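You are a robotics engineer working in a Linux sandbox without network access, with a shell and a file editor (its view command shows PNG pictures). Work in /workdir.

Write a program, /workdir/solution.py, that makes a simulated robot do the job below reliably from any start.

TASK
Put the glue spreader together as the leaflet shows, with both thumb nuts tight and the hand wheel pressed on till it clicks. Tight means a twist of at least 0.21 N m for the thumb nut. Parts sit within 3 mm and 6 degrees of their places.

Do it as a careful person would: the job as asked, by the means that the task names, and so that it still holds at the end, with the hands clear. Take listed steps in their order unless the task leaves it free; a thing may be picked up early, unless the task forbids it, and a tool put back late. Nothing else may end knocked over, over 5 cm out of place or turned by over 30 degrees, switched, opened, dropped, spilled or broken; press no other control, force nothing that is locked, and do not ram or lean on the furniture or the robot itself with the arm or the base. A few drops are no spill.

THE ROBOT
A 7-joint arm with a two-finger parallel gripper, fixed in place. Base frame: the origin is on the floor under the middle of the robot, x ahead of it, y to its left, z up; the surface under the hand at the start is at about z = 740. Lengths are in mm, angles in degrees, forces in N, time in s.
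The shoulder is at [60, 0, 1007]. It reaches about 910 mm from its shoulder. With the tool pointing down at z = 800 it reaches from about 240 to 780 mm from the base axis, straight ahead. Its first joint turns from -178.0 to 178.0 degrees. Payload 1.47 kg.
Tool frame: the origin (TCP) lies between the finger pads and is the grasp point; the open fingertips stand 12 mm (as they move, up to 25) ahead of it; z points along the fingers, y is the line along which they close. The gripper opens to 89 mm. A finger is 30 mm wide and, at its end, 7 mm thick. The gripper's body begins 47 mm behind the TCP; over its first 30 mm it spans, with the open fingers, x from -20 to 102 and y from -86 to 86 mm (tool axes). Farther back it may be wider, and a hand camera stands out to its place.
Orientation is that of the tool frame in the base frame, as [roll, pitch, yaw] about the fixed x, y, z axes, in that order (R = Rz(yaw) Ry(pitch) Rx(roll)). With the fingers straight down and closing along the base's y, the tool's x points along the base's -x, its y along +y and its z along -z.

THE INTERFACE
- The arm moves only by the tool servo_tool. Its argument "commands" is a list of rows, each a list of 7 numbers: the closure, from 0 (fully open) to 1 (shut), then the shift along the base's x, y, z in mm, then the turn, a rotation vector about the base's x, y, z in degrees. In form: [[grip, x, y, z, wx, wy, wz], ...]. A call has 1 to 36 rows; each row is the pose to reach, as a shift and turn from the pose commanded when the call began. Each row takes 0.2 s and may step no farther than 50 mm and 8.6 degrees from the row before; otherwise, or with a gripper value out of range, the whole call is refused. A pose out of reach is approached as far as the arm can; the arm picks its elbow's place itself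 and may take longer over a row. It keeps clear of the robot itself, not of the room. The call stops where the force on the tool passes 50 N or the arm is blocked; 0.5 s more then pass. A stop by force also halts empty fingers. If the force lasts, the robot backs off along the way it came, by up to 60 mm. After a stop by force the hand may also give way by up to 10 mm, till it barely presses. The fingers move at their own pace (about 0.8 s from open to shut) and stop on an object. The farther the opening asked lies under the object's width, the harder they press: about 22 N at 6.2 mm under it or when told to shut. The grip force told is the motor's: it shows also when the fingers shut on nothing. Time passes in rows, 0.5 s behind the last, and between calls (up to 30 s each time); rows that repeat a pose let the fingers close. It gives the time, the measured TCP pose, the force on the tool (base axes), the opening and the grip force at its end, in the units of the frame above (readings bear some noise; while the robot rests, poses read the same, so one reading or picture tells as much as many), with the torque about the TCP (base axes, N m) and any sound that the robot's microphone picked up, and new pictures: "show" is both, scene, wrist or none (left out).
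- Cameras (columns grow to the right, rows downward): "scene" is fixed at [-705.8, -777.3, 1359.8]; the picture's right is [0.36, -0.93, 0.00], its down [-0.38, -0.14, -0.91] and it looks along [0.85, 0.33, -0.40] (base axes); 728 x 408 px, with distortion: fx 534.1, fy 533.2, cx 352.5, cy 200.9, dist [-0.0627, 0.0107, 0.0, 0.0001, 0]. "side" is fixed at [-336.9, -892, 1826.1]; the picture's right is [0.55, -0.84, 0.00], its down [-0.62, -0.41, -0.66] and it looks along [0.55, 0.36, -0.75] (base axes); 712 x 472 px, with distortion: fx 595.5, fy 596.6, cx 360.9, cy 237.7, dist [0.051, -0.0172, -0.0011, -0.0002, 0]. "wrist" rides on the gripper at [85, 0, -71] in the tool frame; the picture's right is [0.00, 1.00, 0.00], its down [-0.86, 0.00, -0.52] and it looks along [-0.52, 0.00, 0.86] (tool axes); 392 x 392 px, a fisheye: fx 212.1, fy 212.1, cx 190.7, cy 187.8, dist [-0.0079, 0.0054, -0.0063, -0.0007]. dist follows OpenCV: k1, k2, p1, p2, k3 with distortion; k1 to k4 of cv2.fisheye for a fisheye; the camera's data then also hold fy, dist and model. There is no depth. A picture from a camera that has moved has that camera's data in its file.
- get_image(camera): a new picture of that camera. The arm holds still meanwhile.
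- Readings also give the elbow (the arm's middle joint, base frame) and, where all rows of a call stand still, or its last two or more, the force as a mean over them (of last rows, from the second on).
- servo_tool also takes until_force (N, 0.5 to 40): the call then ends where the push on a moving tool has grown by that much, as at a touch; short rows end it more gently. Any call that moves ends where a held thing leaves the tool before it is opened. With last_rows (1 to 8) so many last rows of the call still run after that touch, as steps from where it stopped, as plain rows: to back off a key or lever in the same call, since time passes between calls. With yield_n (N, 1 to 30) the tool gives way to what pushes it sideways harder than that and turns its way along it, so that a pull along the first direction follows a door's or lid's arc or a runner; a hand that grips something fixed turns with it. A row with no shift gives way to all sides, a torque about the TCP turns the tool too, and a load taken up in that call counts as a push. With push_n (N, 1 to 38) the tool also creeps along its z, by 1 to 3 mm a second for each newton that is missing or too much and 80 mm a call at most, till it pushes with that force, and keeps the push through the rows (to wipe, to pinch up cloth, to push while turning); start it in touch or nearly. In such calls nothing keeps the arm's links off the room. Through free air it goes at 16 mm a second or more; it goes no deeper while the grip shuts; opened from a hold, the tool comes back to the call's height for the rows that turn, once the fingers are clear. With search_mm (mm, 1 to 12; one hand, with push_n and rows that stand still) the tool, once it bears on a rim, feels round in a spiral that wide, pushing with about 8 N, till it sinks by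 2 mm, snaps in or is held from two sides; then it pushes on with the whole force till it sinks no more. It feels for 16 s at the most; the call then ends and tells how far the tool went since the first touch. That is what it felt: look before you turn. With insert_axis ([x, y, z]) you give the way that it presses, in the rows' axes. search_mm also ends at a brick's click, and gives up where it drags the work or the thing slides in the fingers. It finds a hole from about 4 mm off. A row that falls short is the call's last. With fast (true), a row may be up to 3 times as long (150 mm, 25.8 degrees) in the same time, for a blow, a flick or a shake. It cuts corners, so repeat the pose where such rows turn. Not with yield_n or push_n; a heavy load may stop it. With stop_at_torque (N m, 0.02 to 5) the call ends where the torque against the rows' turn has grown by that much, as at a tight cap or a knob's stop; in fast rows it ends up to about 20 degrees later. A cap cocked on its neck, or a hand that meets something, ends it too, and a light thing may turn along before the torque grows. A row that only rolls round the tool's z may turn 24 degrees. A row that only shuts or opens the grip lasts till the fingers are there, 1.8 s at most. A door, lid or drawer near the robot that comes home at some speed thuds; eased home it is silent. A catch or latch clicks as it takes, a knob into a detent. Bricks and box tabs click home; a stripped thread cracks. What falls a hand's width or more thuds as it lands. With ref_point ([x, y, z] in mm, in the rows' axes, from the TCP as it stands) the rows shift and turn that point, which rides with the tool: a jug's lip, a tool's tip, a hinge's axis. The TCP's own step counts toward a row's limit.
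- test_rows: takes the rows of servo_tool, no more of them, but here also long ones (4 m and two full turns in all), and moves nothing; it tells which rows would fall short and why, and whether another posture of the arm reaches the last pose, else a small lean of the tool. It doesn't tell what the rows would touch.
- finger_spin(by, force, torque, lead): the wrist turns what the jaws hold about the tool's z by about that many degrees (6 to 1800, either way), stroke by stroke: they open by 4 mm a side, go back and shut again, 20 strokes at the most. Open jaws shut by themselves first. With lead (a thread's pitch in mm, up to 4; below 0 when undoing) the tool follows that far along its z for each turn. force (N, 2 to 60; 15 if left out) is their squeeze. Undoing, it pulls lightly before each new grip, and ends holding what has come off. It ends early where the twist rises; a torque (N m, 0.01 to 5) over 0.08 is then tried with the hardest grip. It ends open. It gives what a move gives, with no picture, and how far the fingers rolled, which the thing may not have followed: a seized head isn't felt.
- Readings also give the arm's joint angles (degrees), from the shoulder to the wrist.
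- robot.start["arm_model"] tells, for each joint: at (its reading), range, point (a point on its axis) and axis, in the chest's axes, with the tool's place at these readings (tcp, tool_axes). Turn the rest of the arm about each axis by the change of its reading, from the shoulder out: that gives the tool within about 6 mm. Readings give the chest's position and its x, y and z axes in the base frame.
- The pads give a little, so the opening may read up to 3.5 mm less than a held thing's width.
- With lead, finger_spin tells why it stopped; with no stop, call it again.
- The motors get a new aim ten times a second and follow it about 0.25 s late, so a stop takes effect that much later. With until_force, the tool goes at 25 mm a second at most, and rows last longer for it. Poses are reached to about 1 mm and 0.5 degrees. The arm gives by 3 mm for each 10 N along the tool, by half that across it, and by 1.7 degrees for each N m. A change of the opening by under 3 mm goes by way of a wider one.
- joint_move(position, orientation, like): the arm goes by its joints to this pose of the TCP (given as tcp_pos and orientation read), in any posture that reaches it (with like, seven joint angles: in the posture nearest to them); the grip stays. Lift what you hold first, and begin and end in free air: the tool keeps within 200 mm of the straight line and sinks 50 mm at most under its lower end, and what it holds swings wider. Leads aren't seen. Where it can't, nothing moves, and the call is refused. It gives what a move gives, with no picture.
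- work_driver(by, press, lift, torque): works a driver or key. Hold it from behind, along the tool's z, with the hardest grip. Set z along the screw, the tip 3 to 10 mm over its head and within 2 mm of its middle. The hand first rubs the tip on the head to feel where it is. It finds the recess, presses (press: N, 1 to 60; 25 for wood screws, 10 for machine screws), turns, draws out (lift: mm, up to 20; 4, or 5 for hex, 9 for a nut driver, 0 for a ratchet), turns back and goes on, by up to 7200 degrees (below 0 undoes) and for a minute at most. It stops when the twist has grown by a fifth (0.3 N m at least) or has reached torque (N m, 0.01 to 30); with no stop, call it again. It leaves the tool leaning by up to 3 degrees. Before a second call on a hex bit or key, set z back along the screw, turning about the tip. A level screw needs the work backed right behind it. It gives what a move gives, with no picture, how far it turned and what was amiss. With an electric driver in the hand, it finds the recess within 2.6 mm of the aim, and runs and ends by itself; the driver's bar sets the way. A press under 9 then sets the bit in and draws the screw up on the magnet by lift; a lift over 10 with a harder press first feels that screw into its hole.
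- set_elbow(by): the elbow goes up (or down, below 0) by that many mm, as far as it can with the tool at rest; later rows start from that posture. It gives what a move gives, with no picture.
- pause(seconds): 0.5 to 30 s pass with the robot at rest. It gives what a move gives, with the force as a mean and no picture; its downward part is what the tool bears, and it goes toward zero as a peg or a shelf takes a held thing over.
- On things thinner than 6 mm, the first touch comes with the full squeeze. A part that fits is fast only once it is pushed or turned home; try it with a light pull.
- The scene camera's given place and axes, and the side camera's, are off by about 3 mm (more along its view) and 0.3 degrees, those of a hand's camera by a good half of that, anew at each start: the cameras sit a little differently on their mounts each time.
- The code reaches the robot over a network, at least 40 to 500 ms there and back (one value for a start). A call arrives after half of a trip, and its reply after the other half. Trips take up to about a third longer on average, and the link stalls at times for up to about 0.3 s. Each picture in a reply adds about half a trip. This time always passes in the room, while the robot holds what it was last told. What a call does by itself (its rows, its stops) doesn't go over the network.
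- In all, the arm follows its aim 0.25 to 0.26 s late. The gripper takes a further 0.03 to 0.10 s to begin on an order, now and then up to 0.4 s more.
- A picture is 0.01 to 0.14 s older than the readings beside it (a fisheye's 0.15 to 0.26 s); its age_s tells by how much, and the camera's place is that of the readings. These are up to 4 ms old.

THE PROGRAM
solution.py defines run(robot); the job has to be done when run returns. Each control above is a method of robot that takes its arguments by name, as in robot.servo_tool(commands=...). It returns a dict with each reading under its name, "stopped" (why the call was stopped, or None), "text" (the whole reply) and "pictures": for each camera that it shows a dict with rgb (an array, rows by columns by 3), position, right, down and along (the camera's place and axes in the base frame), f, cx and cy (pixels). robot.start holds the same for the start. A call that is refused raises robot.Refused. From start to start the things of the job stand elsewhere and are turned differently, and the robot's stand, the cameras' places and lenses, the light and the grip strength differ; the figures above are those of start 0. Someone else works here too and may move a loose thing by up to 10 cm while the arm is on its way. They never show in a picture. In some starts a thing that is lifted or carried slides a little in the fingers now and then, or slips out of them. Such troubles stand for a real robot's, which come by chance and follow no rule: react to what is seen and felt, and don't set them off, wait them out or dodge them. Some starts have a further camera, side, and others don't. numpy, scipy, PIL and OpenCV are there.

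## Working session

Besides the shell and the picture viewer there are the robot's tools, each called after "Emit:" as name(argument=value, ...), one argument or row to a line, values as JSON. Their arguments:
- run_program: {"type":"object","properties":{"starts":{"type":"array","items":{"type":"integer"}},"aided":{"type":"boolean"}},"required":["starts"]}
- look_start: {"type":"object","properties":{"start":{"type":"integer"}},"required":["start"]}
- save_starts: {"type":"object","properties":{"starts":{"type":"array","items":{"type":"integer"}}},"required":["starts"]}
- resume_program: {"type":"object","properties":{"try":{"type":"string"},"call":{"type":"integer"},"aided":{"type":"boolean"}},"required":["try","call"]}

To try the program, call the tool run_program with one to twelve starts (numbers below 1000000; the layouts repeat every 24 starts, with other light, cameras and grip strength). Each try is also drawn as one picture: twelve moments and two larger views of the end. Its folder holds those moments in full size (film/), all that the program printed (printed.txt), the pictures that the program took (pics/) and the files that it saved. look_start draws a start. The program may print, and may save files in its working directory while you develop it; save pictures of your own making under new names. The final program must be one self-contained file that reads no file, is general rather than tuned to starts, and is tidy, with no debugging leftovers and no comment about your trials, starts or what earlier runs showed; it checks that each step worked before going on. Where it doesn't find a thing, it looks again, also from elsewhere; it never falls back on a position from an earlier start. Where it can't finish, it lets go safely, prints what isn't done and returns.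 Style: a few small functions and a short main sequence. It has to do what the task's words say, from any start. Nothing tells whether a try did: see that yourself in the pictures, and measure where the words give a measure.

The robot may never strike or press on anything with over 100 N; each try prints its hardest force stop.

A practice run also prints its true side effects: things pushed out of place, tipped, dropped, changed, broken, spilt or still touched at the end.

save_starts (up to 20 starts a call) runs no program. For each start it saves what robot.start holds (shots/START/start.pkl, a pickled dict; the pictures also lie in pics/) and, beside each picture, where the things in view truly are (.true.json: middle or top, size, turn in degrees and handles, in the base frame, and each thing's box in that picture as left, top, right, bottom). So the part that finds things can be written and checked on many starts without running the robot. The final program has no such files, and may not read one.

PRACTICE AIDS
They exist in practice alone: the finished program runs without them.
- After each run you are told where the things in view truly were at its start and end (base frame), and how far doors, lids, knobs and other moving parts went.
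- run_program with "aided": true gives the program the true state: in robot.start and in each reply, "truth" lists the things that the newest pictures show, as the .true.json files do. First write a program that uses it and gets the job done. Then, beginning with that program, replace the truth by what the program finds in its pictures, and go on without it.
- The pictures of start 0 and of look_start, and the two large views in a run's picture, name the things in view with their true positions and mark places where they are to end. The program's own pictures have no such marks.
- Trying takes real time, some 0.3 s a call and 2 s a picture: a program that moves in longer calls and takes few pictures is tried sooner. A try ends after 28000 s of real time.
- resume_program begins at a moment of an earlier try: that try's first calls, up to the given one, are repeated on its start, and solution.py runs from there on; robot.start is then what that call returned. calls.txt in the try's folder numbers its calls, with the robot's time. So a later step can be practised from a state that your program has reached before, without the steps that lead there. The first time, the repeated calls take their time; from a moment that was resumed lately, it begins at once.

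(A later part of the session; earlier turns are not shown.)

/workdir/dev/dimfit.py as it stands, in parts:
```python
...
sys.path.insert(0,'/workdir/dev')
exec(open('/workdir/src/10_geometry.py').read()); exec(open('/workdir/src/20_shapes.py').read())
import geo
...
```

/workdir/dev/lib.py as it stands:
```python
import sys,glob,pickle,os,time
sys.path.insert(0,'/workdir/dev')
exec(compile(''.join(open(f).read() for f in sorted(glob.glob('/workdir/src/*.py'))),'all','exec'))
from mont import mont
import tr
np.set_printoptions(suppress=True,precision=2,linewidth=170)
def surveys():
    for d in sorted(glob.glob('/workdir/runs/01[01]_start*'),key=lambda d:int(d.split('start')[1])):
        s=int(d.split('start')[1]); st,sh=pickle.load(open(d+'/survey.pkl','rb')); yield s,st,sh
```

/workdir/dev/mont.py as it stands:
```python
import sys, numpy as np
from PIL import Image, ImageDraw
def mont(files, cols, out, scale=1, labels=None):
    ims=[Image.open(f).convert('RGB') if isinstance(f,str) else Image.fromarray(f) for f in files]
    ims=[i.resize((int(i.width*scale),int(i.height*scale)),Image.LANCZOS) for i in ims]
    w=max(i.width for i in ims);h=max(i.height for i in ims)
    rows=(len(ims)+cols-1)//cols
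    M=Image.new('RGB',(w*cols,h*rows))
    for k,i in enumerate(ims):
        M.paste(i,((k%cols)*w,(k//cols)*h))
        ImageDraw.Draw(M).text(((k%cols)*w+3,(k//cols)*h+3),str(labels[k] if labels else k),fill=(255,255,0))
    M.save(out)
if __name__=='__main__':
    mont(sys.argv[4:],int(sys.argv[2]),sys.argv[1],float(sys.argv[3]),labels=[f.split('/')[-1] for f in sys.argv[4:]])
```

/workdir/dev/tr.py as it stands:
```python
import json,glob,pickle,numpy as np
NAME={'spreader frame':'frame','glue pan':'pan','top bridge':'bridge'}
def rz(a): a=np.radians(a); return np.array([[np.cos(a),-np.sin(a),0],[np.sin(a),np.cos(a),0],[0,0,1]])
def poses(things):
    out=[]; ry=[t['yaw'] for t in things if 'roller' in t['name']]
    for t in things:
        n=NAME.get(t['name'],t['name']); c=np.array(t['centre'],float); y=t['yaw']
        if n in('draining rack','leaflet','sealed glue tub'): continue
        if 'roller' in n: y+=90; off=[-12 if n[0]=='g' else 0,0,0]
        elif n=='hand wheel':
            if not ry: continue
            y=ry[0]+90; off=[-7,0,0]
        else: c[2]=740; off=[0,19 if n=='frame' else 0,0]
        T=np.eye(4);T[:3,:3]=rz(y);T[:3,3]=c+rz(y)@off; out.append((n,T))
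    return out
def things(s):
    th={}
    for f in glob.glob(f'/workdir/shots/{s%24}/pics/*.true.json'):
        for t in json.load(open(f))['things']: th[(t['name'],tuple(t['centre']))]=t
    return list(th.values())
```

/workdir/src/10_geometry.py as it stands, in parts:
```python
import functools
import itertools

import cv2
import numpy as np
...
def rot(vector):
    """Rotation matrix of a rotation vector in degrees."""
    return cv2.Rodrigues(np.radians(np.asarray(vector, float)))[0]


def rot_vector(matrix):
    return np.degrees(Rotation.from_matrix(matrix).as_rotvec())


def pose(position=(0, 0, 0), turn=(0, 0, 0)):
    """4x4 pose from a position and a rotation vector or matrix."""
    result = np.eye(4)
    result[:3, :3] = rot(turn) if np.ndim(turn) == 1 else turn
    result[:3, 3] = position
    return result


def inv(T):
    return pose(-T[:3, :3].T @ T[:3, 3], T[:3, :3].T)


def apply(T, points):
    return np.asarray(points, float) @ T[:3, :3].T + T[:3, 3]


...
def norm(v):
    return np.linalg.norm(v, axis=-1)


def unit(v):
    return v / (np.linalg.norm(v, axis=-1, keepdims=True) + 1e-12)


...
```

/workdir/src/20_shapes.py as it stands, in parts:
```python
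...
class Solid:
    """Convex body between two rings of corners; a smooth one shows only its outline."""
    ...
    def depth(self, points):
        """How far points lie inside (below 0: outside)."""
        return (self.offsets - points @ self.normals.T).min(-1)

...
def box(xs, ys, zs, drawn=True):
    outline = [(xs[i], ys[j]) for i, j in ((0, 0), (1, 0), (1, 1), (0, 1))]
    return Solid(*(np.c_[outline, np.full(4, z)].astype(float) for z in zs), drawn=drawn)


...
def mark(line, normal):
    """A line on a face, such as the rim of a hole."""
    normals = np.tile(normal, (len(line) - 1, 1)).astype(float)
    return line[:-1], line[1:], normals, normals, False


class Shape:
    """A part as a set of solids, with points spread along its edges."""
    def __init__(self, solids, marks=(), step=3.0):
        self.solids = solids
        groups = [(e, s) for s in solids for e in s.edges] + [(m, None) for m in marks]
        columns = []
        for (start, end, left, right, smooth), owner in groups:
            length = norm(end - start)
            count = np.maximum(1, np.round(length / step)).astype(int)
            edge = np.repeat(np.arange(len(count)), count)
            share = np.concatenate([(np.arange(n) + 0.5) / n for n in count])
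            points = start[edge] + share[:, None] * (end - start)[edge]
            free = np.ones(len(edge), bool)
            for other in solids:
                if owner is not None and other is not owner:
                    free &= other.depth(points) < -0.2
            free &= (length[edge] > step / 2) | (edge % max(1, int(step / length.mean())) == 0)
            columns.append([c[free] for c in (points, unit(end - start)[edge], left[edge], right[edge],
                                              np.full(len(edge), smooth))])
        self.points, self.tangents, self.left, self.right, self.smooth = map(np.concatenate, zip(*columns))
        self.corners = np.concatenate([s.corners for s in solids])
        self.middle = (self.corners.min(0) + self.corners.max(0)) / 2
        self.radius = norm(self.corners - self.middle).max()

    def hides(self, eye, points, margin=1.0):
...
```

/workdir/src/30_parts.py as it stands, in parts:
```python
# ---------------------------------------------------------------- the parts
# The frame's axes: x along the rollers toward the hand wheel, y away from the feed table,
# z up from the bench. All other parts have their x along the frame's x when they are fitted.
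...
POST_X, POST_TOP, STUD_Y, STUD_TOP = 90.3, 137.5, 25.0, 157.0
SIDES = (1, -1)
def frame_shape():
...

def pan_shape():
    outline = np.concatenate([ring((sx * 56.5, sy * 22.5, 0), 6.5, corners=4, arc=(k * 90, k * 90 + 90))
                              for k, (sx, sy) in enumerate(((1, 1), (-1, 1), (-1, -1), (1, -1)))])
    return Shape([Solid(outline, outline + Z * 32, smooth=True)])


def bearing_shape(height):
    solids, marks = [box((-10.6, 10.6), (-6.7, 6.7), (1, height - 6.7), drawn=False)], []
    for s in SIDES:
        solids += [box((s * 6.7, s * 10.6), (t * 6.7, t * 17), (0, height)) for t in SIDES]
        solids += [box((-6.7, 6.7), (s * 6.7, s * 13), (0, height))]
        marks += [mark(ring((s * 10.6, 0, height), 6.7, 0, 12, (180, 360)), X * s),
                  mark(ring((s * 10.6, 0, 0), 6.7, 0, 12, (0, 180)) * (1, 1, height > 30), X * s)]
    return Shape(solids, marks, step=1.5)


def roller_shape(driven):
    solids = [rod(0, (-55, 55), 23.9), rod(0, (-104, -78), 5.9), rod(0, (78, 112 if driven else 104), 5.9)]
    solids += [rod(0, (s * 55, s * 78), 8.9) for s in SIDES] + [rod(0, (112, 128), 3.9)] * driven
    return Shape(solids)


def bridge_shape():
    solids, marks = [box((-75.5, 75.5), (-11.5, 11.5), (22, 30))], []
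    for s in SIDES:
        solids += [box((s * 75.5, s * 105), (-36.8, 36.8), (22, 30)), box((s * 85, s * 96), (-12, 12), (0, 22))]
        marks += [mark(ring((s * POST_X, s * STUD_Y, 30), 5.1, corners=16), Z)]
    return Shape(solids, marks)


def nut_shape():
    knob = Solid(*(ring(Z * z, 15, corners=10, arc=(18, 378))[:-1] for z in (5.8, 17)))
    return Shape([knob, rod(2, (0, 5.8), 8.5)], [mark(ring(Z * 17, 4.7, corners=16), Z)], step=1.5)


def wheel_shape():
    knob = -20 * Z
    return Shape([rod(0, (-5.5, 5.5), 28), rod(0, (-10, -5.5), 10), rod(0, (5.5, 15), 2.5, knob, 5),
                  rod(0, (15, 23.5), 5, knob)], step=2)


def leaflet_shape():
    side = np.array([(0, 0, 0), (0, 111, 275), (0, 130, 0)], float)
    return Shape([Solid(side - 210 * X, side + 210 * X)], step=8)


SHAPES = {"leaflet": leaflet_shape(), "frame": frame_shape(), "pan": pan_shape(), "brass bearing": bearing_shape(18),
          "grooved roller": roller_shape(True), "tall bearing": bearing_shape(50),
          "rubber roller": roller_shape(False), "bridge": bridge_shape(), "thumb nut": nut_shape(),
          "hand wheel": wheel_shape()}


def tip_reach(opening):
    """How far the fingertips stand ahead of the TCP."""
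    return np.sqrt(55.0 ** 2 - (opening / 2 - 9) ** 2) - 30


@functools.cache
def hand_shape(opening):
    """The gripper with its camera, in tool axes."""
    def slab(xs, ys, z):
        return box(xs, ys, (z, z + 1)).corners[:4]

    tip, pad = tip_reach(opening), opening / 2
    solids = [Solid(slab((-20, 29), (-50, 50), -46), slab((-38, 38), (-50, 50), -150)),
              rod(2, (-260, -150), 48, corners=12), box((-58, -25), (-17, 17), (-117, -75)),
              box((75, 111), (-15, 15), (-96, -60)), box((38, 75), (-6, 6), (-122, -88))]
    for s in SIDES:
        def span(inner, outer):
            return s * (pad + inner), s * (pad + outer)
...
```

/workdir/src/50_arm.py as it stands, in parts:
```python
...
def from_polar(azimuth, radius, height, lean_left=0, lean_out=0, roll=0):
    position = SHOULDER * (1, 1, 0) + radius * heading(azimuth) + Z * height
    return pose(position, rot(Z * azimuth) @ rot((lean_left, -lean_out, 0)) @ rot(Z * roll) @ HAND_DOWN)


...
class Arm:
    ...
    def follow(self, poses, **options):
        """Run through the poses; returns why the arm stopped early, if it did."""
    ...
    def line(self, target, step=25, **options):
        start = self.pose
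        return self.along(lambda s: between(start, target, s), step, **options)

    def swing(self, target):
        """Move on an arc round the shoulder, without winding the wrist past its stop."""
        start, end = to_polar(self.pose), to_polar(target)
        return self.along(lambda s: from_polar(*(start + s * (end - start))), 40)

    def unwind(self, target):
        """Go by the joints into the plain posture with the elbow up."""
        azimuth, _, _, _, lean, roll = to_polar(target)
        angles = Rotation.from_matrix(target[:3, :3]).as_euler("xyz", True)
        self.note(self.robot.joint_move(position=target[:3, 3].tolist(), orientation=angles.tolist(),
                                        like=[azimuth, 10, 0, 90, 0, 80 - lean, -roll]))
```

View /workdir/dev/m.png

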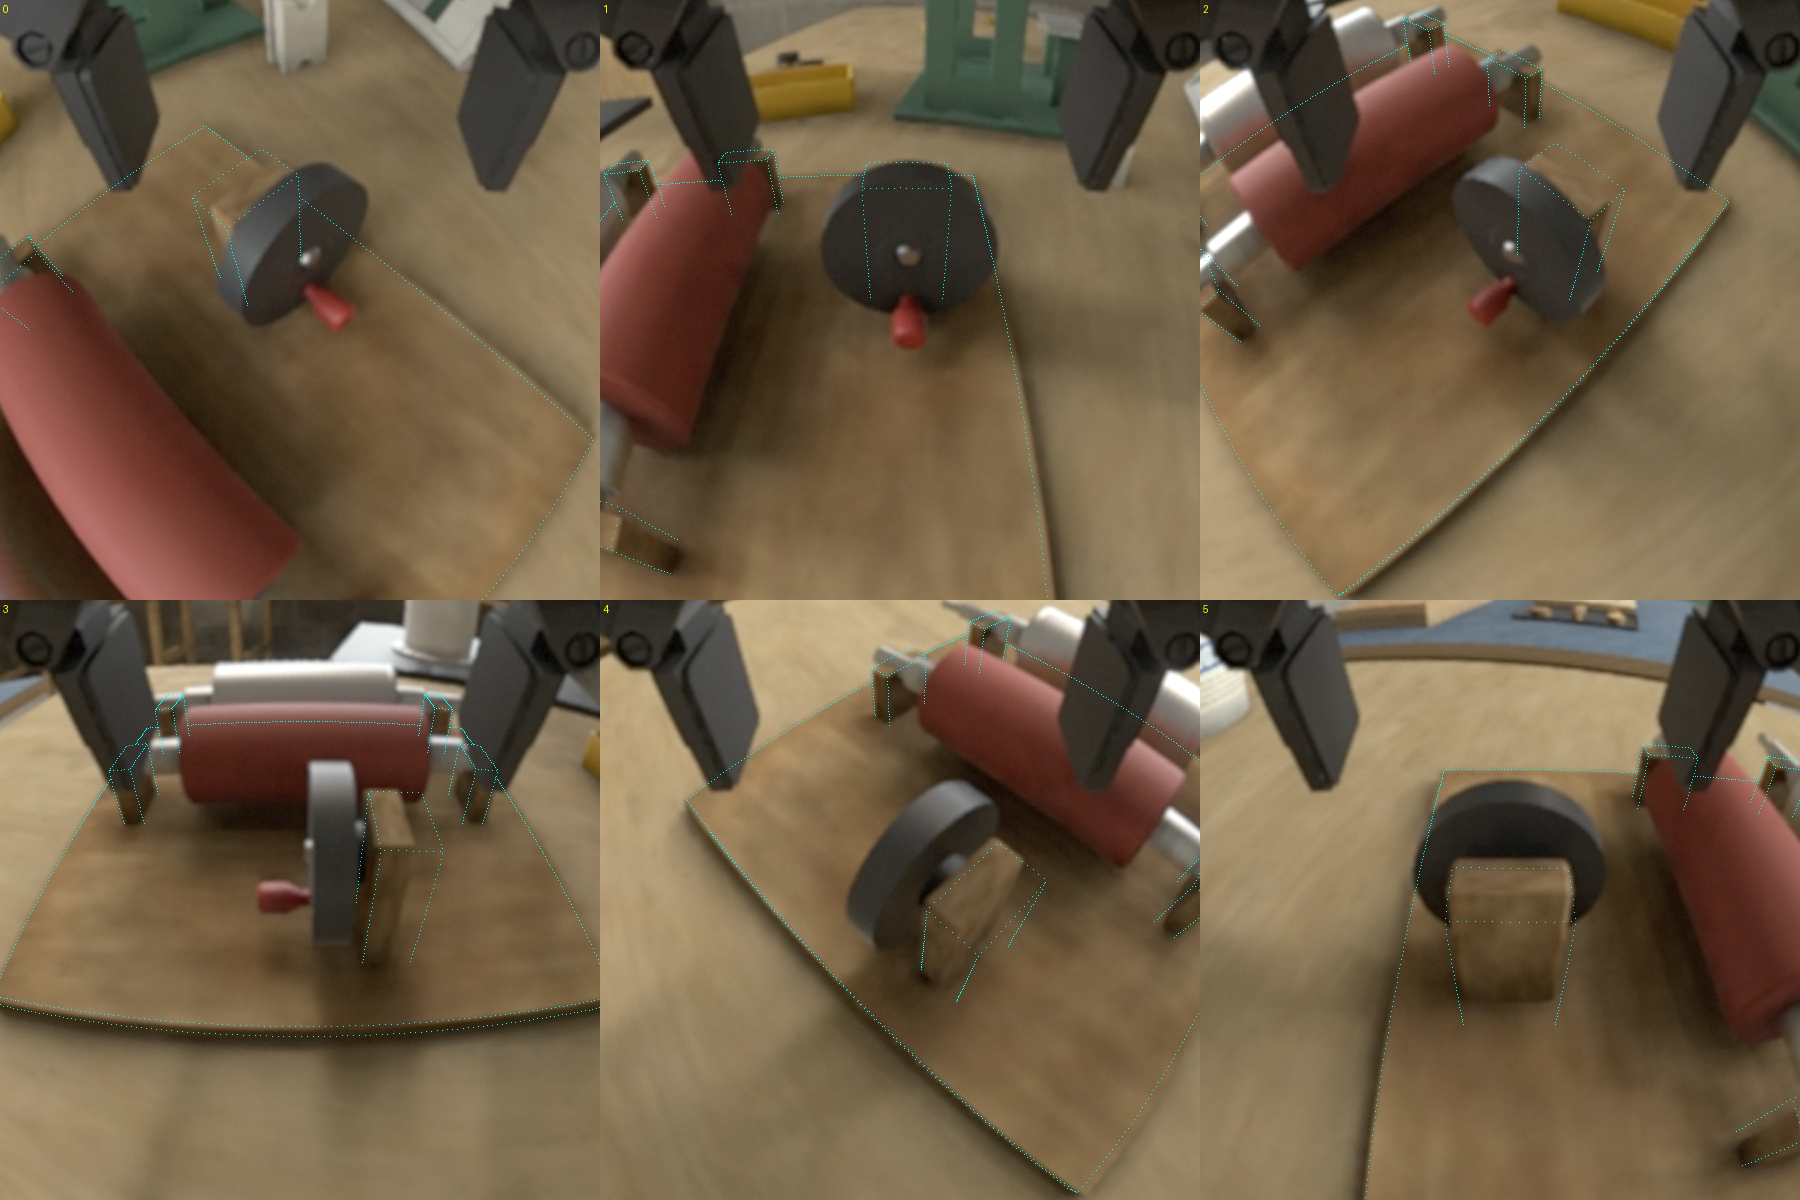

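```bash
cd /workdir && df -h . | tail -1 && python3 - <<'E'
p='/workdir/src/20_shapes.py'; s=open(p).read()
s=s.replace("""        self.middle = (self.corners.min(0) + self.corners.max(0)) / 2
        self.radius = norm(self.corners - self.middle).max()
""","""        self.middle, self.half = (self.corners.min(0) + self.corners.max(0)) / 2, np.ptp(self.corners, axis=0) / 2
        self.radius = norm(self.corners - self.middle).max()
        probes = np.concatenate([self.corners, self.points])
        self.probes = probes[np.unique(np.round(probes / 4), axis=0, return_index=True)[1]]

    def touches(self, points, margin):
        points = points[(abs(points - self.middle) < self.half + margin).all(1)]
        return len(points) > 0 and any(solid.depth(points).max() > -margin for solid in self.solids)
""")
s=s.rstrip('\n')+'''


def collide(a, at_a, b, at_b, margin):
    a_in_b = inv(at_b) @ at_a
    if norm(apply(a_in_b, a.middle) - b.middle) > a.radius + b.radius + margin:
        return False
    return b.touches(apply(a_in_b, a.probes), margin) or a.touches(apply(inv(a_in_b), b.probes), margin)


'''
open(p,'w').write(s)
p='/workdir/src/30_parts.py'; s=open(p).read()
a=s.index("def pan_shape():"); b=s.index("def bearing_shape")
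s=s[:a]+'''def pan_shape():
    solids = [box((-61, 61), (-27, 27), (0, 2), drawn=False)]
    for s in SIDES:
        solids += [box((-58, 58), (s * 27, s * 29), (0, 32)), box((s * 61, s * 63), (-24, 24), (0, 32))]
    return Shape(solids)


'''+s[b:]
a=s.index("def leaflet_shape():"); b=s.index("def tip_reach")
s=s[:a]+'''def leaflet_shape():
    side = np.array([(0, 0, 0), (0, 111, 275), (0, 130, 0)], float)
    sheet = np.array([side[j] + 210 * s * X for j, s in ((0, 1), (1, 1), (1, -1), (0, -1), (0, 1))])
    return Shape([Solid(side - 210 * X, side + 210 * X, drawn=False)], [mark(sheet, unit(Z * 111 - Y * 275))], step=8)


def rack_shape():
    rests = [box((s * 85, s * 95), (y - 12, y + 12), (8, 40)) for s in SIDES for y in (0, -80)]
    return Shape([box((-125, 125), (-116, 124), (0, 8)), box((-32, -22), (69, 99), (8, 62)), *rests], step=5)


def grips(sites, bites, tilts=(0, 8, 16, 24, 32, 40, 48, 56)):
    """Tool poses in a part's axes, from sites (point, closing axis, width, cost) on it."""
    result = []
    for (point, closing, width, cost), tilt, side in itertools.product(sites, {*tilts, *np.negative(tilts)}, SIDES):
        along, across = rot(closing * tilt) @ -Z, closing * side
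        for rank, bite in enumerate(bites):
            tool = pose(point + along * (bite - tip_reach(width)), np.c_[np.cross(across, along), across, along])
            result.append(Grip(tool, width, cost + rank / 2))
    return result


def tip_reach(opening):
    """How far the fingertips stand ahead of the TCP."""
    return np.sqrt(55.0 ** 2 - (opening / 2 - 9) ** 2) - 30


'''+s[s.index("@functools.cache"):].rstrip('\n')+'''


Grip = namedtuple("Grip", "tool width cost")
Part = namedtuple("Part", "shape colour twins grips", defaults=([np.eye(4)], []))  # twins: poses that look the same
HALF_TURNS = [pose(turn=Z * a) for a in (0, 180)]
SPINS = [pose(turn=X * a) for a in range(-50, 51, 10)]
PAN_SITES = ([((x, s * 28, 24), Y, 2, 1 + abs(x) / 30) for x in (0, 20, -20, 34, -34) for s in SIDES]
             + [((s * 62, 0, 24), X, 2, 3) for s in SIDES] + [((x, 0, 24), Y, 58, abs(x) / 30) for x in (0, 34, -34)])
ROLLER_GRIPS = grips([((x, 0, 0), Y, 48, abs(x) / 5) for x in (0, 10, -10)], (9, 6), (0, 8, 16, 24, 32))
BRIDGE_SITES = ([((x, 0, 26), Y, 23, abs(x) / 15) for x in (0, 25, -25, 50, -50)]
                + [((s * POST_X, t * 29, 26), X, 29.5, 8) for s in SIDES for t in SIDES])
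PARTS = {
    "leaflet": Part(leaflet_shape(), "pale"),
    "rack": Part(rack_shape(), "wood"),
    "frame": Part(frame_shape(), "green"),
    "pan": Part(pan_shape(), "yellow", HALF_TURNS, grips(PAN_SITES, (12, 6))),
    "brass bearing": Part(bearing_shape(18), "yellow", HALF_TURNS,
                          grips([((0, 0, 11), X, 21.2, 0), ((0, 0, 11), Y, 34, 1)], (5, 1))),
    "tall bearing": Part(bearing_shape(50), "pale", HALF_TURNS,
                         grips([((0, 0, 42), X, 21.2, 0), ((0, 0, 42), Y, 34, 1)], (9, 6))),
    "grooved roller": Part(roller_shape(True), "pale", SPINS, ROLLER_GRIPS),
    "rubber roller": Part(roller_shape(False), "red", [h @ s for h in HALF_TURNS for s in SPINS], ROLLER_GRIPS),
    "bridge": Part(bridge_shape(), "pale", HALF_TURNS, grips(BRIDGE_SITES, (9, 5))),
    "thumb nut": Part(nut_shape(), "dark", [pose(turn=Z * a) for a in range(0, 180, 36)],
                      grips([((0, 0, 11), X, 28.5, 0)], (5, 1))),
    "hand wheel": Part(wheel_shape(), "dark", SPINS,
                       grips([((x, 0, 0), Y, 56, x / 6) for x in (0, 4, 8)], (10, 6), (0, 8, 14, 20, 26, 32))),
}


'''
s=s.replace("# ---------------------------------------------------------------- the parts\n","# ---------------------------------------------------------------- the parts\n")
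open(p,'w').write(s)
p='/workdir/src/10_geometry.py'; s=open(p).read()
s=s.replace("import itertools\n","import itertools\nfrom collections import namedtuple\n")
open(p,'w').write(s)
E
cat > dev/t.py <<'E'
exec(open('/workdir/dev/lib.py').read())
seats=[('pan',(0,0,12)),('brass bearing',(POST_X,0,40)),('brass bearing',(-POST_X,0,40)),('grooved roller',(0,0,58)),('tall bearing',(POST_X,0,58)),('tall bearing',(-POST_X,0,58)),('rubber roller',(0,0,108)),('bridge',(0,0,115.5)),('thumb nut',(POST_X,25,145.5)),('thumb nut',(-POST_X,-25,145.5)),('hand wheel',(122,0,58))]
obs=[(PARTS['frame'].shape,np.eye(4))]
for n,p in seats:
    for drop in (range(0,48,4) if n[:2]=='br' and n[2]=='a' else [0]):
        t0=time.time(); ok=[]
        for g in PARTS[n].grips:
            T=pose(np.add(p,Z*drop))@g.tool
            if not any(collide(hand_shape(round(w)),T,sh,at,m) for w,m in((g.width+8,2),(g.width,1.5)) for sh,at in obs) and not collide(hand_shape(round(g.width+8)),T,PARTS[n].shape,pose(np.add(p,Z*drop)),1):
                ok.append((round(g.cost,1),(g.tool[:3,3]+g.tool[:3,2]*tip_reach(g.width)).round().astype(int).tolist(),g.tool[:3,0].round(2).tolist()))
        if ok:
            ok.sort(key=lambda o:o[0]+(np.degrees(np.arcsin(o[2][2]))/15)**2)
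            print(n,drop,len(ok),len(PARTS[n].grips),'%.1fs'%(time.time()-t0),ok[:6 if n in('hand wheel','pan') else 3])
    obs.append((PARTS[n].shape,pose(p)))
E
export OMP_NUM_THREADS=1 OPENBLAS_NUM_THREADS=1; python3 dev/t.py
```

```text
/dev/vda        252G  1.9G   80G   3% /
pan 0 2 900 0.6s [(2.6, [-34, 28, 18], [-1.0, 0.0, 0.0]), (2.6, [-36, 28, 19], [-0.91, 0.0, 0.41])]
brass bearing 0 3 120 0.1s [(0.0, [0, -4, 8], [0.0, 0.56, -0.83]), (0.5, [0, -1, 10], [0.0, 0.56, -0.83]), (0.5, [0, -1, 10], [0.0, -0.56, 0.83])]
brass bearing 4 3 120 0.1s [(0.0, [0, -4, 8], [0.0, 0.56, -0.83]), (0.5, [0, -1, 10], [0.0, 0.56, -0.83]), (0.5, [0, -1, 10], [0.0, -0.56, 0.83])]
brass bearing 8 3 120 0.1s [(0.0, [0, -4, 8], [0.0, 0.56, -0.83]), (0.5, [0, -1, 10], [0.0, 0.56, -0.83]), (0.5, [0, -1, 10], [0.0, -0.56, 0.83])]
brass bearing 12 3 120 0.1s [(0.0, [0, -4, 8], [0.0, 0.56, -0.83]), (0.5, [0, -1, 10], [0.0, 0.56, -0.83]), (0.5, [0, -1, 10], [0.0, -0.56, 0.83])]
brass bearing 16 4 120 0.1s [(0.0, [0, -4, 8], [0.0, 0.56, -0.83]), (0.5, [0, -1, 10], [0.0, 0.56, -0.83]), (0.5, [0, -1, 10], [0.0, -0.56, 0.83])]
brass bearing 20 6 120 0.1s [(0.0, [0, -4, 8], [0.0, 0.56, -0.83]), (0.0, [0, 4, 8], [0.0, -0.56, -0.83]), (0.5, [0, -1, 10], [0.0, 0.56, -0.83])]
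brass bearing 24 10 120 0.1s [(0.5, [0, 0, 10], [-0.0, 0.99, 0.14]), (0.5, [0, 0, 10], [0.0, -0.99, -0.14]), (0.5, [0, 1, 10], [-0.0, 0.67, 0.74])]
brass bearing 28 19 120 0.2s [(0.0, [0, 1, 6], [0.0, -0.99, -0.14]), (0.5, [0, 0, 10], [-0.0, 0.99, 0.14]), (0.5, [0, 0, 10], [0.0, -0.99, -0.14])]
brass bearing 32 29 120 0.2s [(0.0, [0, 1, 6], [0.0, -0.99, -0.14]), (0.5, [0, 0, 10], [-0.0, 0.99, 0.14]), (0.5, [0, 0, 10], [0.0, -0.99, -0.14])]
brass bearing 36 34 120 0.2s [(0.0, [0, 1, 6], [0.0, -0.99, -0.14]), (0.5, [0, 0, 10], [-0.0, 0.99, 0.14]), (0.5, [0, 0, 10], [0.0, -0.99, -0.14])]
brass bearing 40 39 120 0.2s [(0.0, [0, 1, 6], [-0.0, 0.99, 0.14]), (0.0, [0, 1, 6], [0.0, -0.99, -0.14]), (0.5, [0, 0, 10], [-0.0, 1.0, 0.0])]
brass bearing 44 51 120 0.3s [(0.0, [0, 0, 6], [-0.0, 1.0, 0.0]), (0.0, [0, 0, 6], [0.0, -1.0, 0.0]), (0.0, [0, 1, 6], [-0.0, 0.99, 0.14])]
brass bearing 0 3 120 0.1s [(0.0, [0, -4, 8], [0.0, 0.56, -0.83]), (0.5, [0, -1, 10], [0.0, 0.56, -0.83]), (0.5, [0, -1, 10], [0.0, -0.56, 0.83])]
brass bearing 4 3 120 0.1s [(0.0, [0, -4, 8], [0.0, 0.56, -0.83]), (0.5, [0, -1, 10], [0.0, 0.56, -0.83]), (0.5, [0, -1, 10], [0.0, -0.56, 0.83])]
brass bearing 8 3 120 0.1s [(0.0, [0, -4, 8], [0.0, 0.56, -0.83]), (0.5, [0, -1, 10], [0.0, 0.56, -0.83]), (0.5, [0, -1, 10], [0.0, -0.56, 0.83])]
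brass bearing 12 3 120 0.1s [(0.0, [0, -4, 8], [0.0, 0.56, -0.83]), (0.5, [0, -1, 10], [0.0, 0.56, -0.83]), (0.5, [0, -1, 10], [0.0, -0.56, 0.83])]
brass bearing 16 4 120 0.1s [(0.0, [0, -4, 8], [0.0, 0.56, -0.83]), (0.5, [0, -1, 10], [0.0, 0.56, -0.83]), (0.5, [0, -1, 10], [0.0, -0.56, 0.83])]
brass bearing 20 6 120 0.1s [(0.0, [0, -4, 8], [0.0, 0.56, -0.83]), (0.0, [0, 4, 8], [0.0, -0.56, -0.83]), (0.5, [0, -1, 10], [0.0, 0.56, -0.83])]
brass bearing 24 10 120 0.1s [(0.5, [0, 0, 10], [0.0, 0.99, -0.14]), (0.5, [0, 0, 10], [0.0, -0.99, 0.14]), (0.5, [0, 1, 10], [-0.0, 0.67, 0.74])]
brass bearing 28 19 120 0.2s [(0.0, [0, -1, 6], [0.0, 0.99, -0.14]), (0.5, [0, 0, 10], [0.0, 0.99, -0.14]), (0.5, [0, 0, 10], [0.0, -0.99, 0.14])]
brass bearing 32 29 120 0.2s [(0.0, [0, -1, 6], [0.0, 0.99, -0.14]), (0.5, [0, 0, 10], [0.0, 0.99, -0.14]), (0.5, [0, 0, 10], [0.0, -0.99, 0.14])]
brass bearing 36 34 120 0.2s [(0.0, [0, -1, 6], [0.0, 0.99, -0.14]), (0.5, [0, 0, 10], [0.0, 0.99, -0.14]), (0.5, [0, 0, 10], [0.0, -0.99, 0.14])]
brass bearing 40 39 120 0.2s [(0.0, [0, -1, 6], [0.0, 0.99, -0.14]), (0.0, [0, -1, 6], [0.0, -0.99, 0.14]), (0.5, [0, 0, 10], [-0.0, 1.0, 0.0])]
brass bearing 44 51 120 0.3s [(0.0, [0, 0, 6], [-0.0, 1.0, 0.0]), (0.0, [0, 0, 6], [0.0, -1.0, 0.0]), (0.0, [0, 1, 6], [0.0, -0.99, -0.14])]
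grooved roller 0 18 108 0.3s [(0.0, [-1, 0, -9], [-0.99, 0.0, 0.14]), (0.0, [1, 0, -9], [0.99, -0.0, 0.14]), (0.5, [-1, 0, -6], [-0.99, 0.0, 0.14])]
tall bearing 0 50 120 0.3s [(0.0, [0, 0, 33], [-0.0, 1.0, 0.0]), (0.0, [0, 0, 33], [0.0, -1.0, 0.0]), (0.0, [0, 1, 33], [-0.0, 0.99, 0.14])]
tall bearing 0 50 120 0.4s [(0.0, [0, 0, 33], [-0.0, 1.0, 0.0]), (0.0, [0, 0, 33], [0.0, -1.0, 0.0]), (0.0, [0, 1, 33], [0.0, -0.99, -0.14])]
rubber roller 0 104 108 0.8s [(0.0, [0, 0, -9], [-1.0, 0.0, 0.0]), (0.0, [0, 0, -9], [1.0, -0.0, 0.0]), (0.0, [-1, 0, -9], [-0.99, 0.0, 0.14])]
bridge 0 204 540 2.8s [(0.0, [0, 0, 17], [-1.0, 0.0, 0.0]), (0.0, [0, 0, 17], [1.0, -0.0, 0.0]), (0.5, [0, 0, 21], [-1.0, 0.0, 0.0])]
thumb nut 0 28 60 0.4s [(0.0, [0, 0, 6], [-0.0, 1.0, 0.0]), (0.0, [0, 0, 6], [0.0, -1.0, 0.0]), (0.0, [0, 1, 6], [-0.0, 0.99, 0.14])]
thumb nut 0 28 60 0.3s [(0.0, [0, 0, 6], [-0.0, 1.0, 0.0]), (0.0, [0, 0, 6], [0.0, -1.0, 0.0]), (0.0, [0, 1, 6], [-0.0, 0.99, 0.14])]
hand wheel 0 17 132 0.5s [(0.5, [-1, 0, -6], [-0.97, 0.0, 0.24]), (1.2, [3, 0, -6], [-0.97, 0.0, 0.24]), (0.0, [-4, 0, -9], [0.9, 0.0, -0.44]), (1.3, [5, 0, -9], [0.94, 0.0, -0.34]), (0.5, [-3, 0, -5], [0.9, 0.0, -0.44]), (1.8, [6, 0, -6], [0.94, 0.0, -0.34])]
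```

```bash
cd /workdir && cat > dev/t.py <<'E'
exec(open('/workdir/dev/lib.py').read())
fr=PARTS['frame'].shape; pan=PARTS['pan'].shape
def clearance(T,w,obs):
    for m in (8,6,5,4,3,2,1):
        if not any(collide(hand_shape(round(w)),T,sh,at,m) for sh,at in obs): return m
    return 0
for y,w in ((28,2),(-28,2),(0,58)):
 for bite in (10,4):
  for side in (1,-1):
    print('y',y,'bite',bite,'camera',side,' x0=-48..48')
    for tilt in range(-16,49,4):
        row=''
        for x0 in range(-48,49,4):
            along=rot(Y*-tilt*side)@-Z; xa=rot(Y*-tilt*side)@X*side
            T=pose(np.array([x0,y,36.])+along*(bite-tip_reach(w)),np.c_[xa,np.cross(along,xa),along])
            c=clearance(T,w+6,[(fr,np.eye(4))])
            if c and collide(hand_shape(w+8),T,pan,pose(Z*12),1): c='p'
            row+=str(c) if c else '.'
        if row.strip('.p'): print('%4d %s'%(tilt,row))
E
export OMP_NUM_THREADS=1 OPENBLAS_NUM_THREADS=1; python3 dev/t.py
```

```text
y 28 bite 10 camera 1  x0=-48..48
y 28 bite 10 camera -1  x0=-48..48
   4 p3443....................
   8 pp41.....................
  20 .......11................
  24 ...1341..................
  28 pp531....................
y 28 bite 4 camera 1  x0=-48..48
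  32 ......................2..
y 28 bite 4 camera -1  x0=-48..48
  -4 ..322221.................
   0 p666662..................
   4 p8863....................
   8 p841.....................
  12 p2.......................
  16 ........12...............
  20 ...12444.................
  24 p35663...................
  28 p864.....................
y -28 bite 10 camera 1  x0=-48..48
y -28 bite 10 camera -1  x0=-48..48
y -28 bite 4 camera 1  x0=-48..48
y -28 bite 4 camera -1  x0=-48..48
y 0 bite 10 camera 1  x0=-48..48
y 0 bite 10 camera -1  x0=-48..48
y 0 bite 4 camera 1  x0=-48..48
y 0 bite 4 camera -1  x0=-48..48
```

```bash
cd /workdir && cat > dev/ex7.py <<'E'
def run(robot):
    a=Arm(robot)
    a.unwind(from_polar(20,430,1030,0,0))
    def err(T): return (T-a.pose)[:3,3].round(1), rot_vector(T[:3,:3]@a.pose[:3,:3].T).round(1)
    for r in (350,600):
        a.swing(from_polar(20,r,1000,0,0,0))
        a.swing(from_polar(20,r,1000,0,0,165))
        for roll in (175,182,190,200):
            T=from_polar(20,r,1000,0,0,roll); s=a.line(T); print(r,roll,s,*err(T),np.round(a.reply['joint angles']))
        T=from_polar(20,r,1000,0,0,184); s=a.line(T)
        T=from_polar(20,r,940,0,0,184); s=a.line(T); print('down',s,*err(T),np.round(a.reply['joint angles']))
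        a.line(from_polar(20,r,1000,0,0,165))
    a.swing(from_polar(20,550,980,0,0,40))
    for k in range(3):
        T=from_polar(10+5*k,620-60*k,950,0,0,40-50*k); a.swing(T); print('settle',*err(T))
        for i in range(5): a.follow([T]); print('   ',*err(T))
E
cat src/10_geometry.py src/50_arm.py dev/ex7.py > solution.py
```

```text
(no output)
```

Emit:
run_program(
  starts=[5],
  aided=true,
)

```text
start 5: the program ran to its end; ended at 79 s after 41 calls; force stops 0; side effects: none; picture: runs/012_start5/film.png
truly, at the start (base frame, mm): spreader frame middle [437.0, 89.0, 819.0], turned 101.0 degrees; glue pan middle [698.0, 72.0, 756.0], turned 134.0 degrees; brass bearing middle [514.0, 413.0, 749.0], turned 25.0 degrees; tall bearing middle [610.0, 271.0, 765.0], turned -109.0 degrees; brass bearing middle [456.0, 413.0, 749.0], turned -43.0 degrees; tall bearing middle [475.0, 336.0, 765.0], turned -176.0 degrees; grooved roller middle [524.0, -209.0, 779.0], turned 167.0 degrees; rubber roller middle [604.0, -215.0, 779.0], turned 167.0 degrees; top bridge middle [747.0, 436.0, 755.0], turned 29.0 degrees; thumb nut middle [589.0, 547.0, 748.0], turned 153.0 degrees; thumb nut middle [418.0, 529.0, 748.0], turned 18.0 degrees; hand wheel middle [686.0, -233.0, 787.0], turned 94.0 degrees
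truly, at the end (base frame, mm): spreader frame middle [437.0, 89.0, 819.0], turned 101.0 degrees; glue pan middle [698.0, 72.0, 756.0], turned 134.0 degrees; brass bearing middle [514.0, 413.0, 749.0], turned 25.0 degrees; tall bearing middle [610.0, 271.0, 765.0], turned -109.0 degrees; brass bearing middle [456.0, 413.0, 749.0], turned -43.0 degrees; tall bearing middle [475.0, 336.0, 765.0], turned -176.0 degrees; grooved roller middle [524.0, -209.0, 779.0], turned 167.0 degrees; rubber roller middle [604.0, -215.0, 779.0], turned 167.0 degrees; top bridge middle [747.0, 436.0, 755.0], turned 29.0 degrees; thumb nut middle [589.0, 547.0, 748.0], turned 153.0 degrees; thumb nut middle [418.0, 529.0, 748.0], turned 18.0 degrees; hand wheel middle [686.0, -233.0, 787.0], turned 94.0 degrees; draining rack middle [608.0, -216.0, 771.0], turned -103.0 degrees
350 175 None [-0.2 -0.2  0.5] [-0.3  0.   0.1] [  50.  -28.  -26.  135.  -12.   70. -164.]
350 182 None [-0.2 -0.1 -0.2] [ 0.1  0.  -0.1] [  52.  -28.  -27.  135.  -13.   71. -170.]
350 190 None [ 0.3 -0.1 -0.2] [0.2 0.1 0.3] [  58.  -29.  -32.  135.  -16.   72. -175.]
350 200 None [0.1 0.4 0.3] [-0.  -0.1 -0.1] [  77.  -38.  -46.  134.  -27.   76. -175.]
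down None [-0.5 -0.1 -0.4] [-0.1 -0.1  0. ] [  77.  -35.  -51.  141.  -29.   66. -159.]
600 175 None [ 0.2 -0.5 -0.7] [-0.2 -0.3 -0.1] [  20.   26.   -0.   77.    0.   77. -175.]
600 182 None [-0.3  0.4  0.7] [0.2 0.4 0.1] [   2.   27.   24.   78.  -11.   77. -175.]
600 190 None [-0.1 -0.2 -0.2] [-0.1 -0.3  0.1] [ -14.   34.   49.   76.  -25.   81. -176.]
600 200 None [0.3 0.2 0.1] [-0.1  0.  -0.1] [ -25.   48.   76.   75.  -46.   90. -176.]
down None [ 0.1 -0.9  0.6] [ 0.4  0.2 -0.1] [ -26.   49.   72.   83.  -47.   82. -158.]
settle [-0.3 -0.6 -0.1] [-0.2 -0.1 -0.1]
    [0.2 0.5 0.1] [0.1 0.2 0.3]
    [-0.5 -0.2 -0.1] [ 0.1  0.1 -0.3]
    [ 0.1  0.4 -0.1] [-0.   0.1  0.3]
    [ 0.9 -0.3  0. ] [-0.3 -0.2 -0.3]
    [-0.7 -0.4 -0.2] [ 0.4 -0.2  0.3]
settle [-0.3  0.8  1. ] [ 0.3  0.1 -0.2]
    [ 0.6  0.1 -0.7] [-0.4  0.2  0.2]
    [ 0.1 -0.5  0.1] [ 0.2  0.  -0.2]
    [-0.3  0.5 -0.1] [ 0.  -0.1  0.1]
    [ 0.1  0.1 -0.1] [ 0.  -0.1 -0. ]
    [ 0.1  0.1 -0.1] [ 0.  -0.1 -0. ]
settle [-0.4 -0.2  0.5] [ 0.1  0.1 -0.2]
    [-0.5 -0.4  0. ] [0.1 0.1 0.3]
    [ 0.4  0.4 -0.3] [ 0.1  0.1 -0.3]
    [ 1.1 -0.4 -0.4] [0.1 0.1 0.2]
    [-0.6 -0.1  0.6] [-0.3 -0.2  0.1]
    [ 0.1  0.4 -0.4] [-0.   0.1  0.2]
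```

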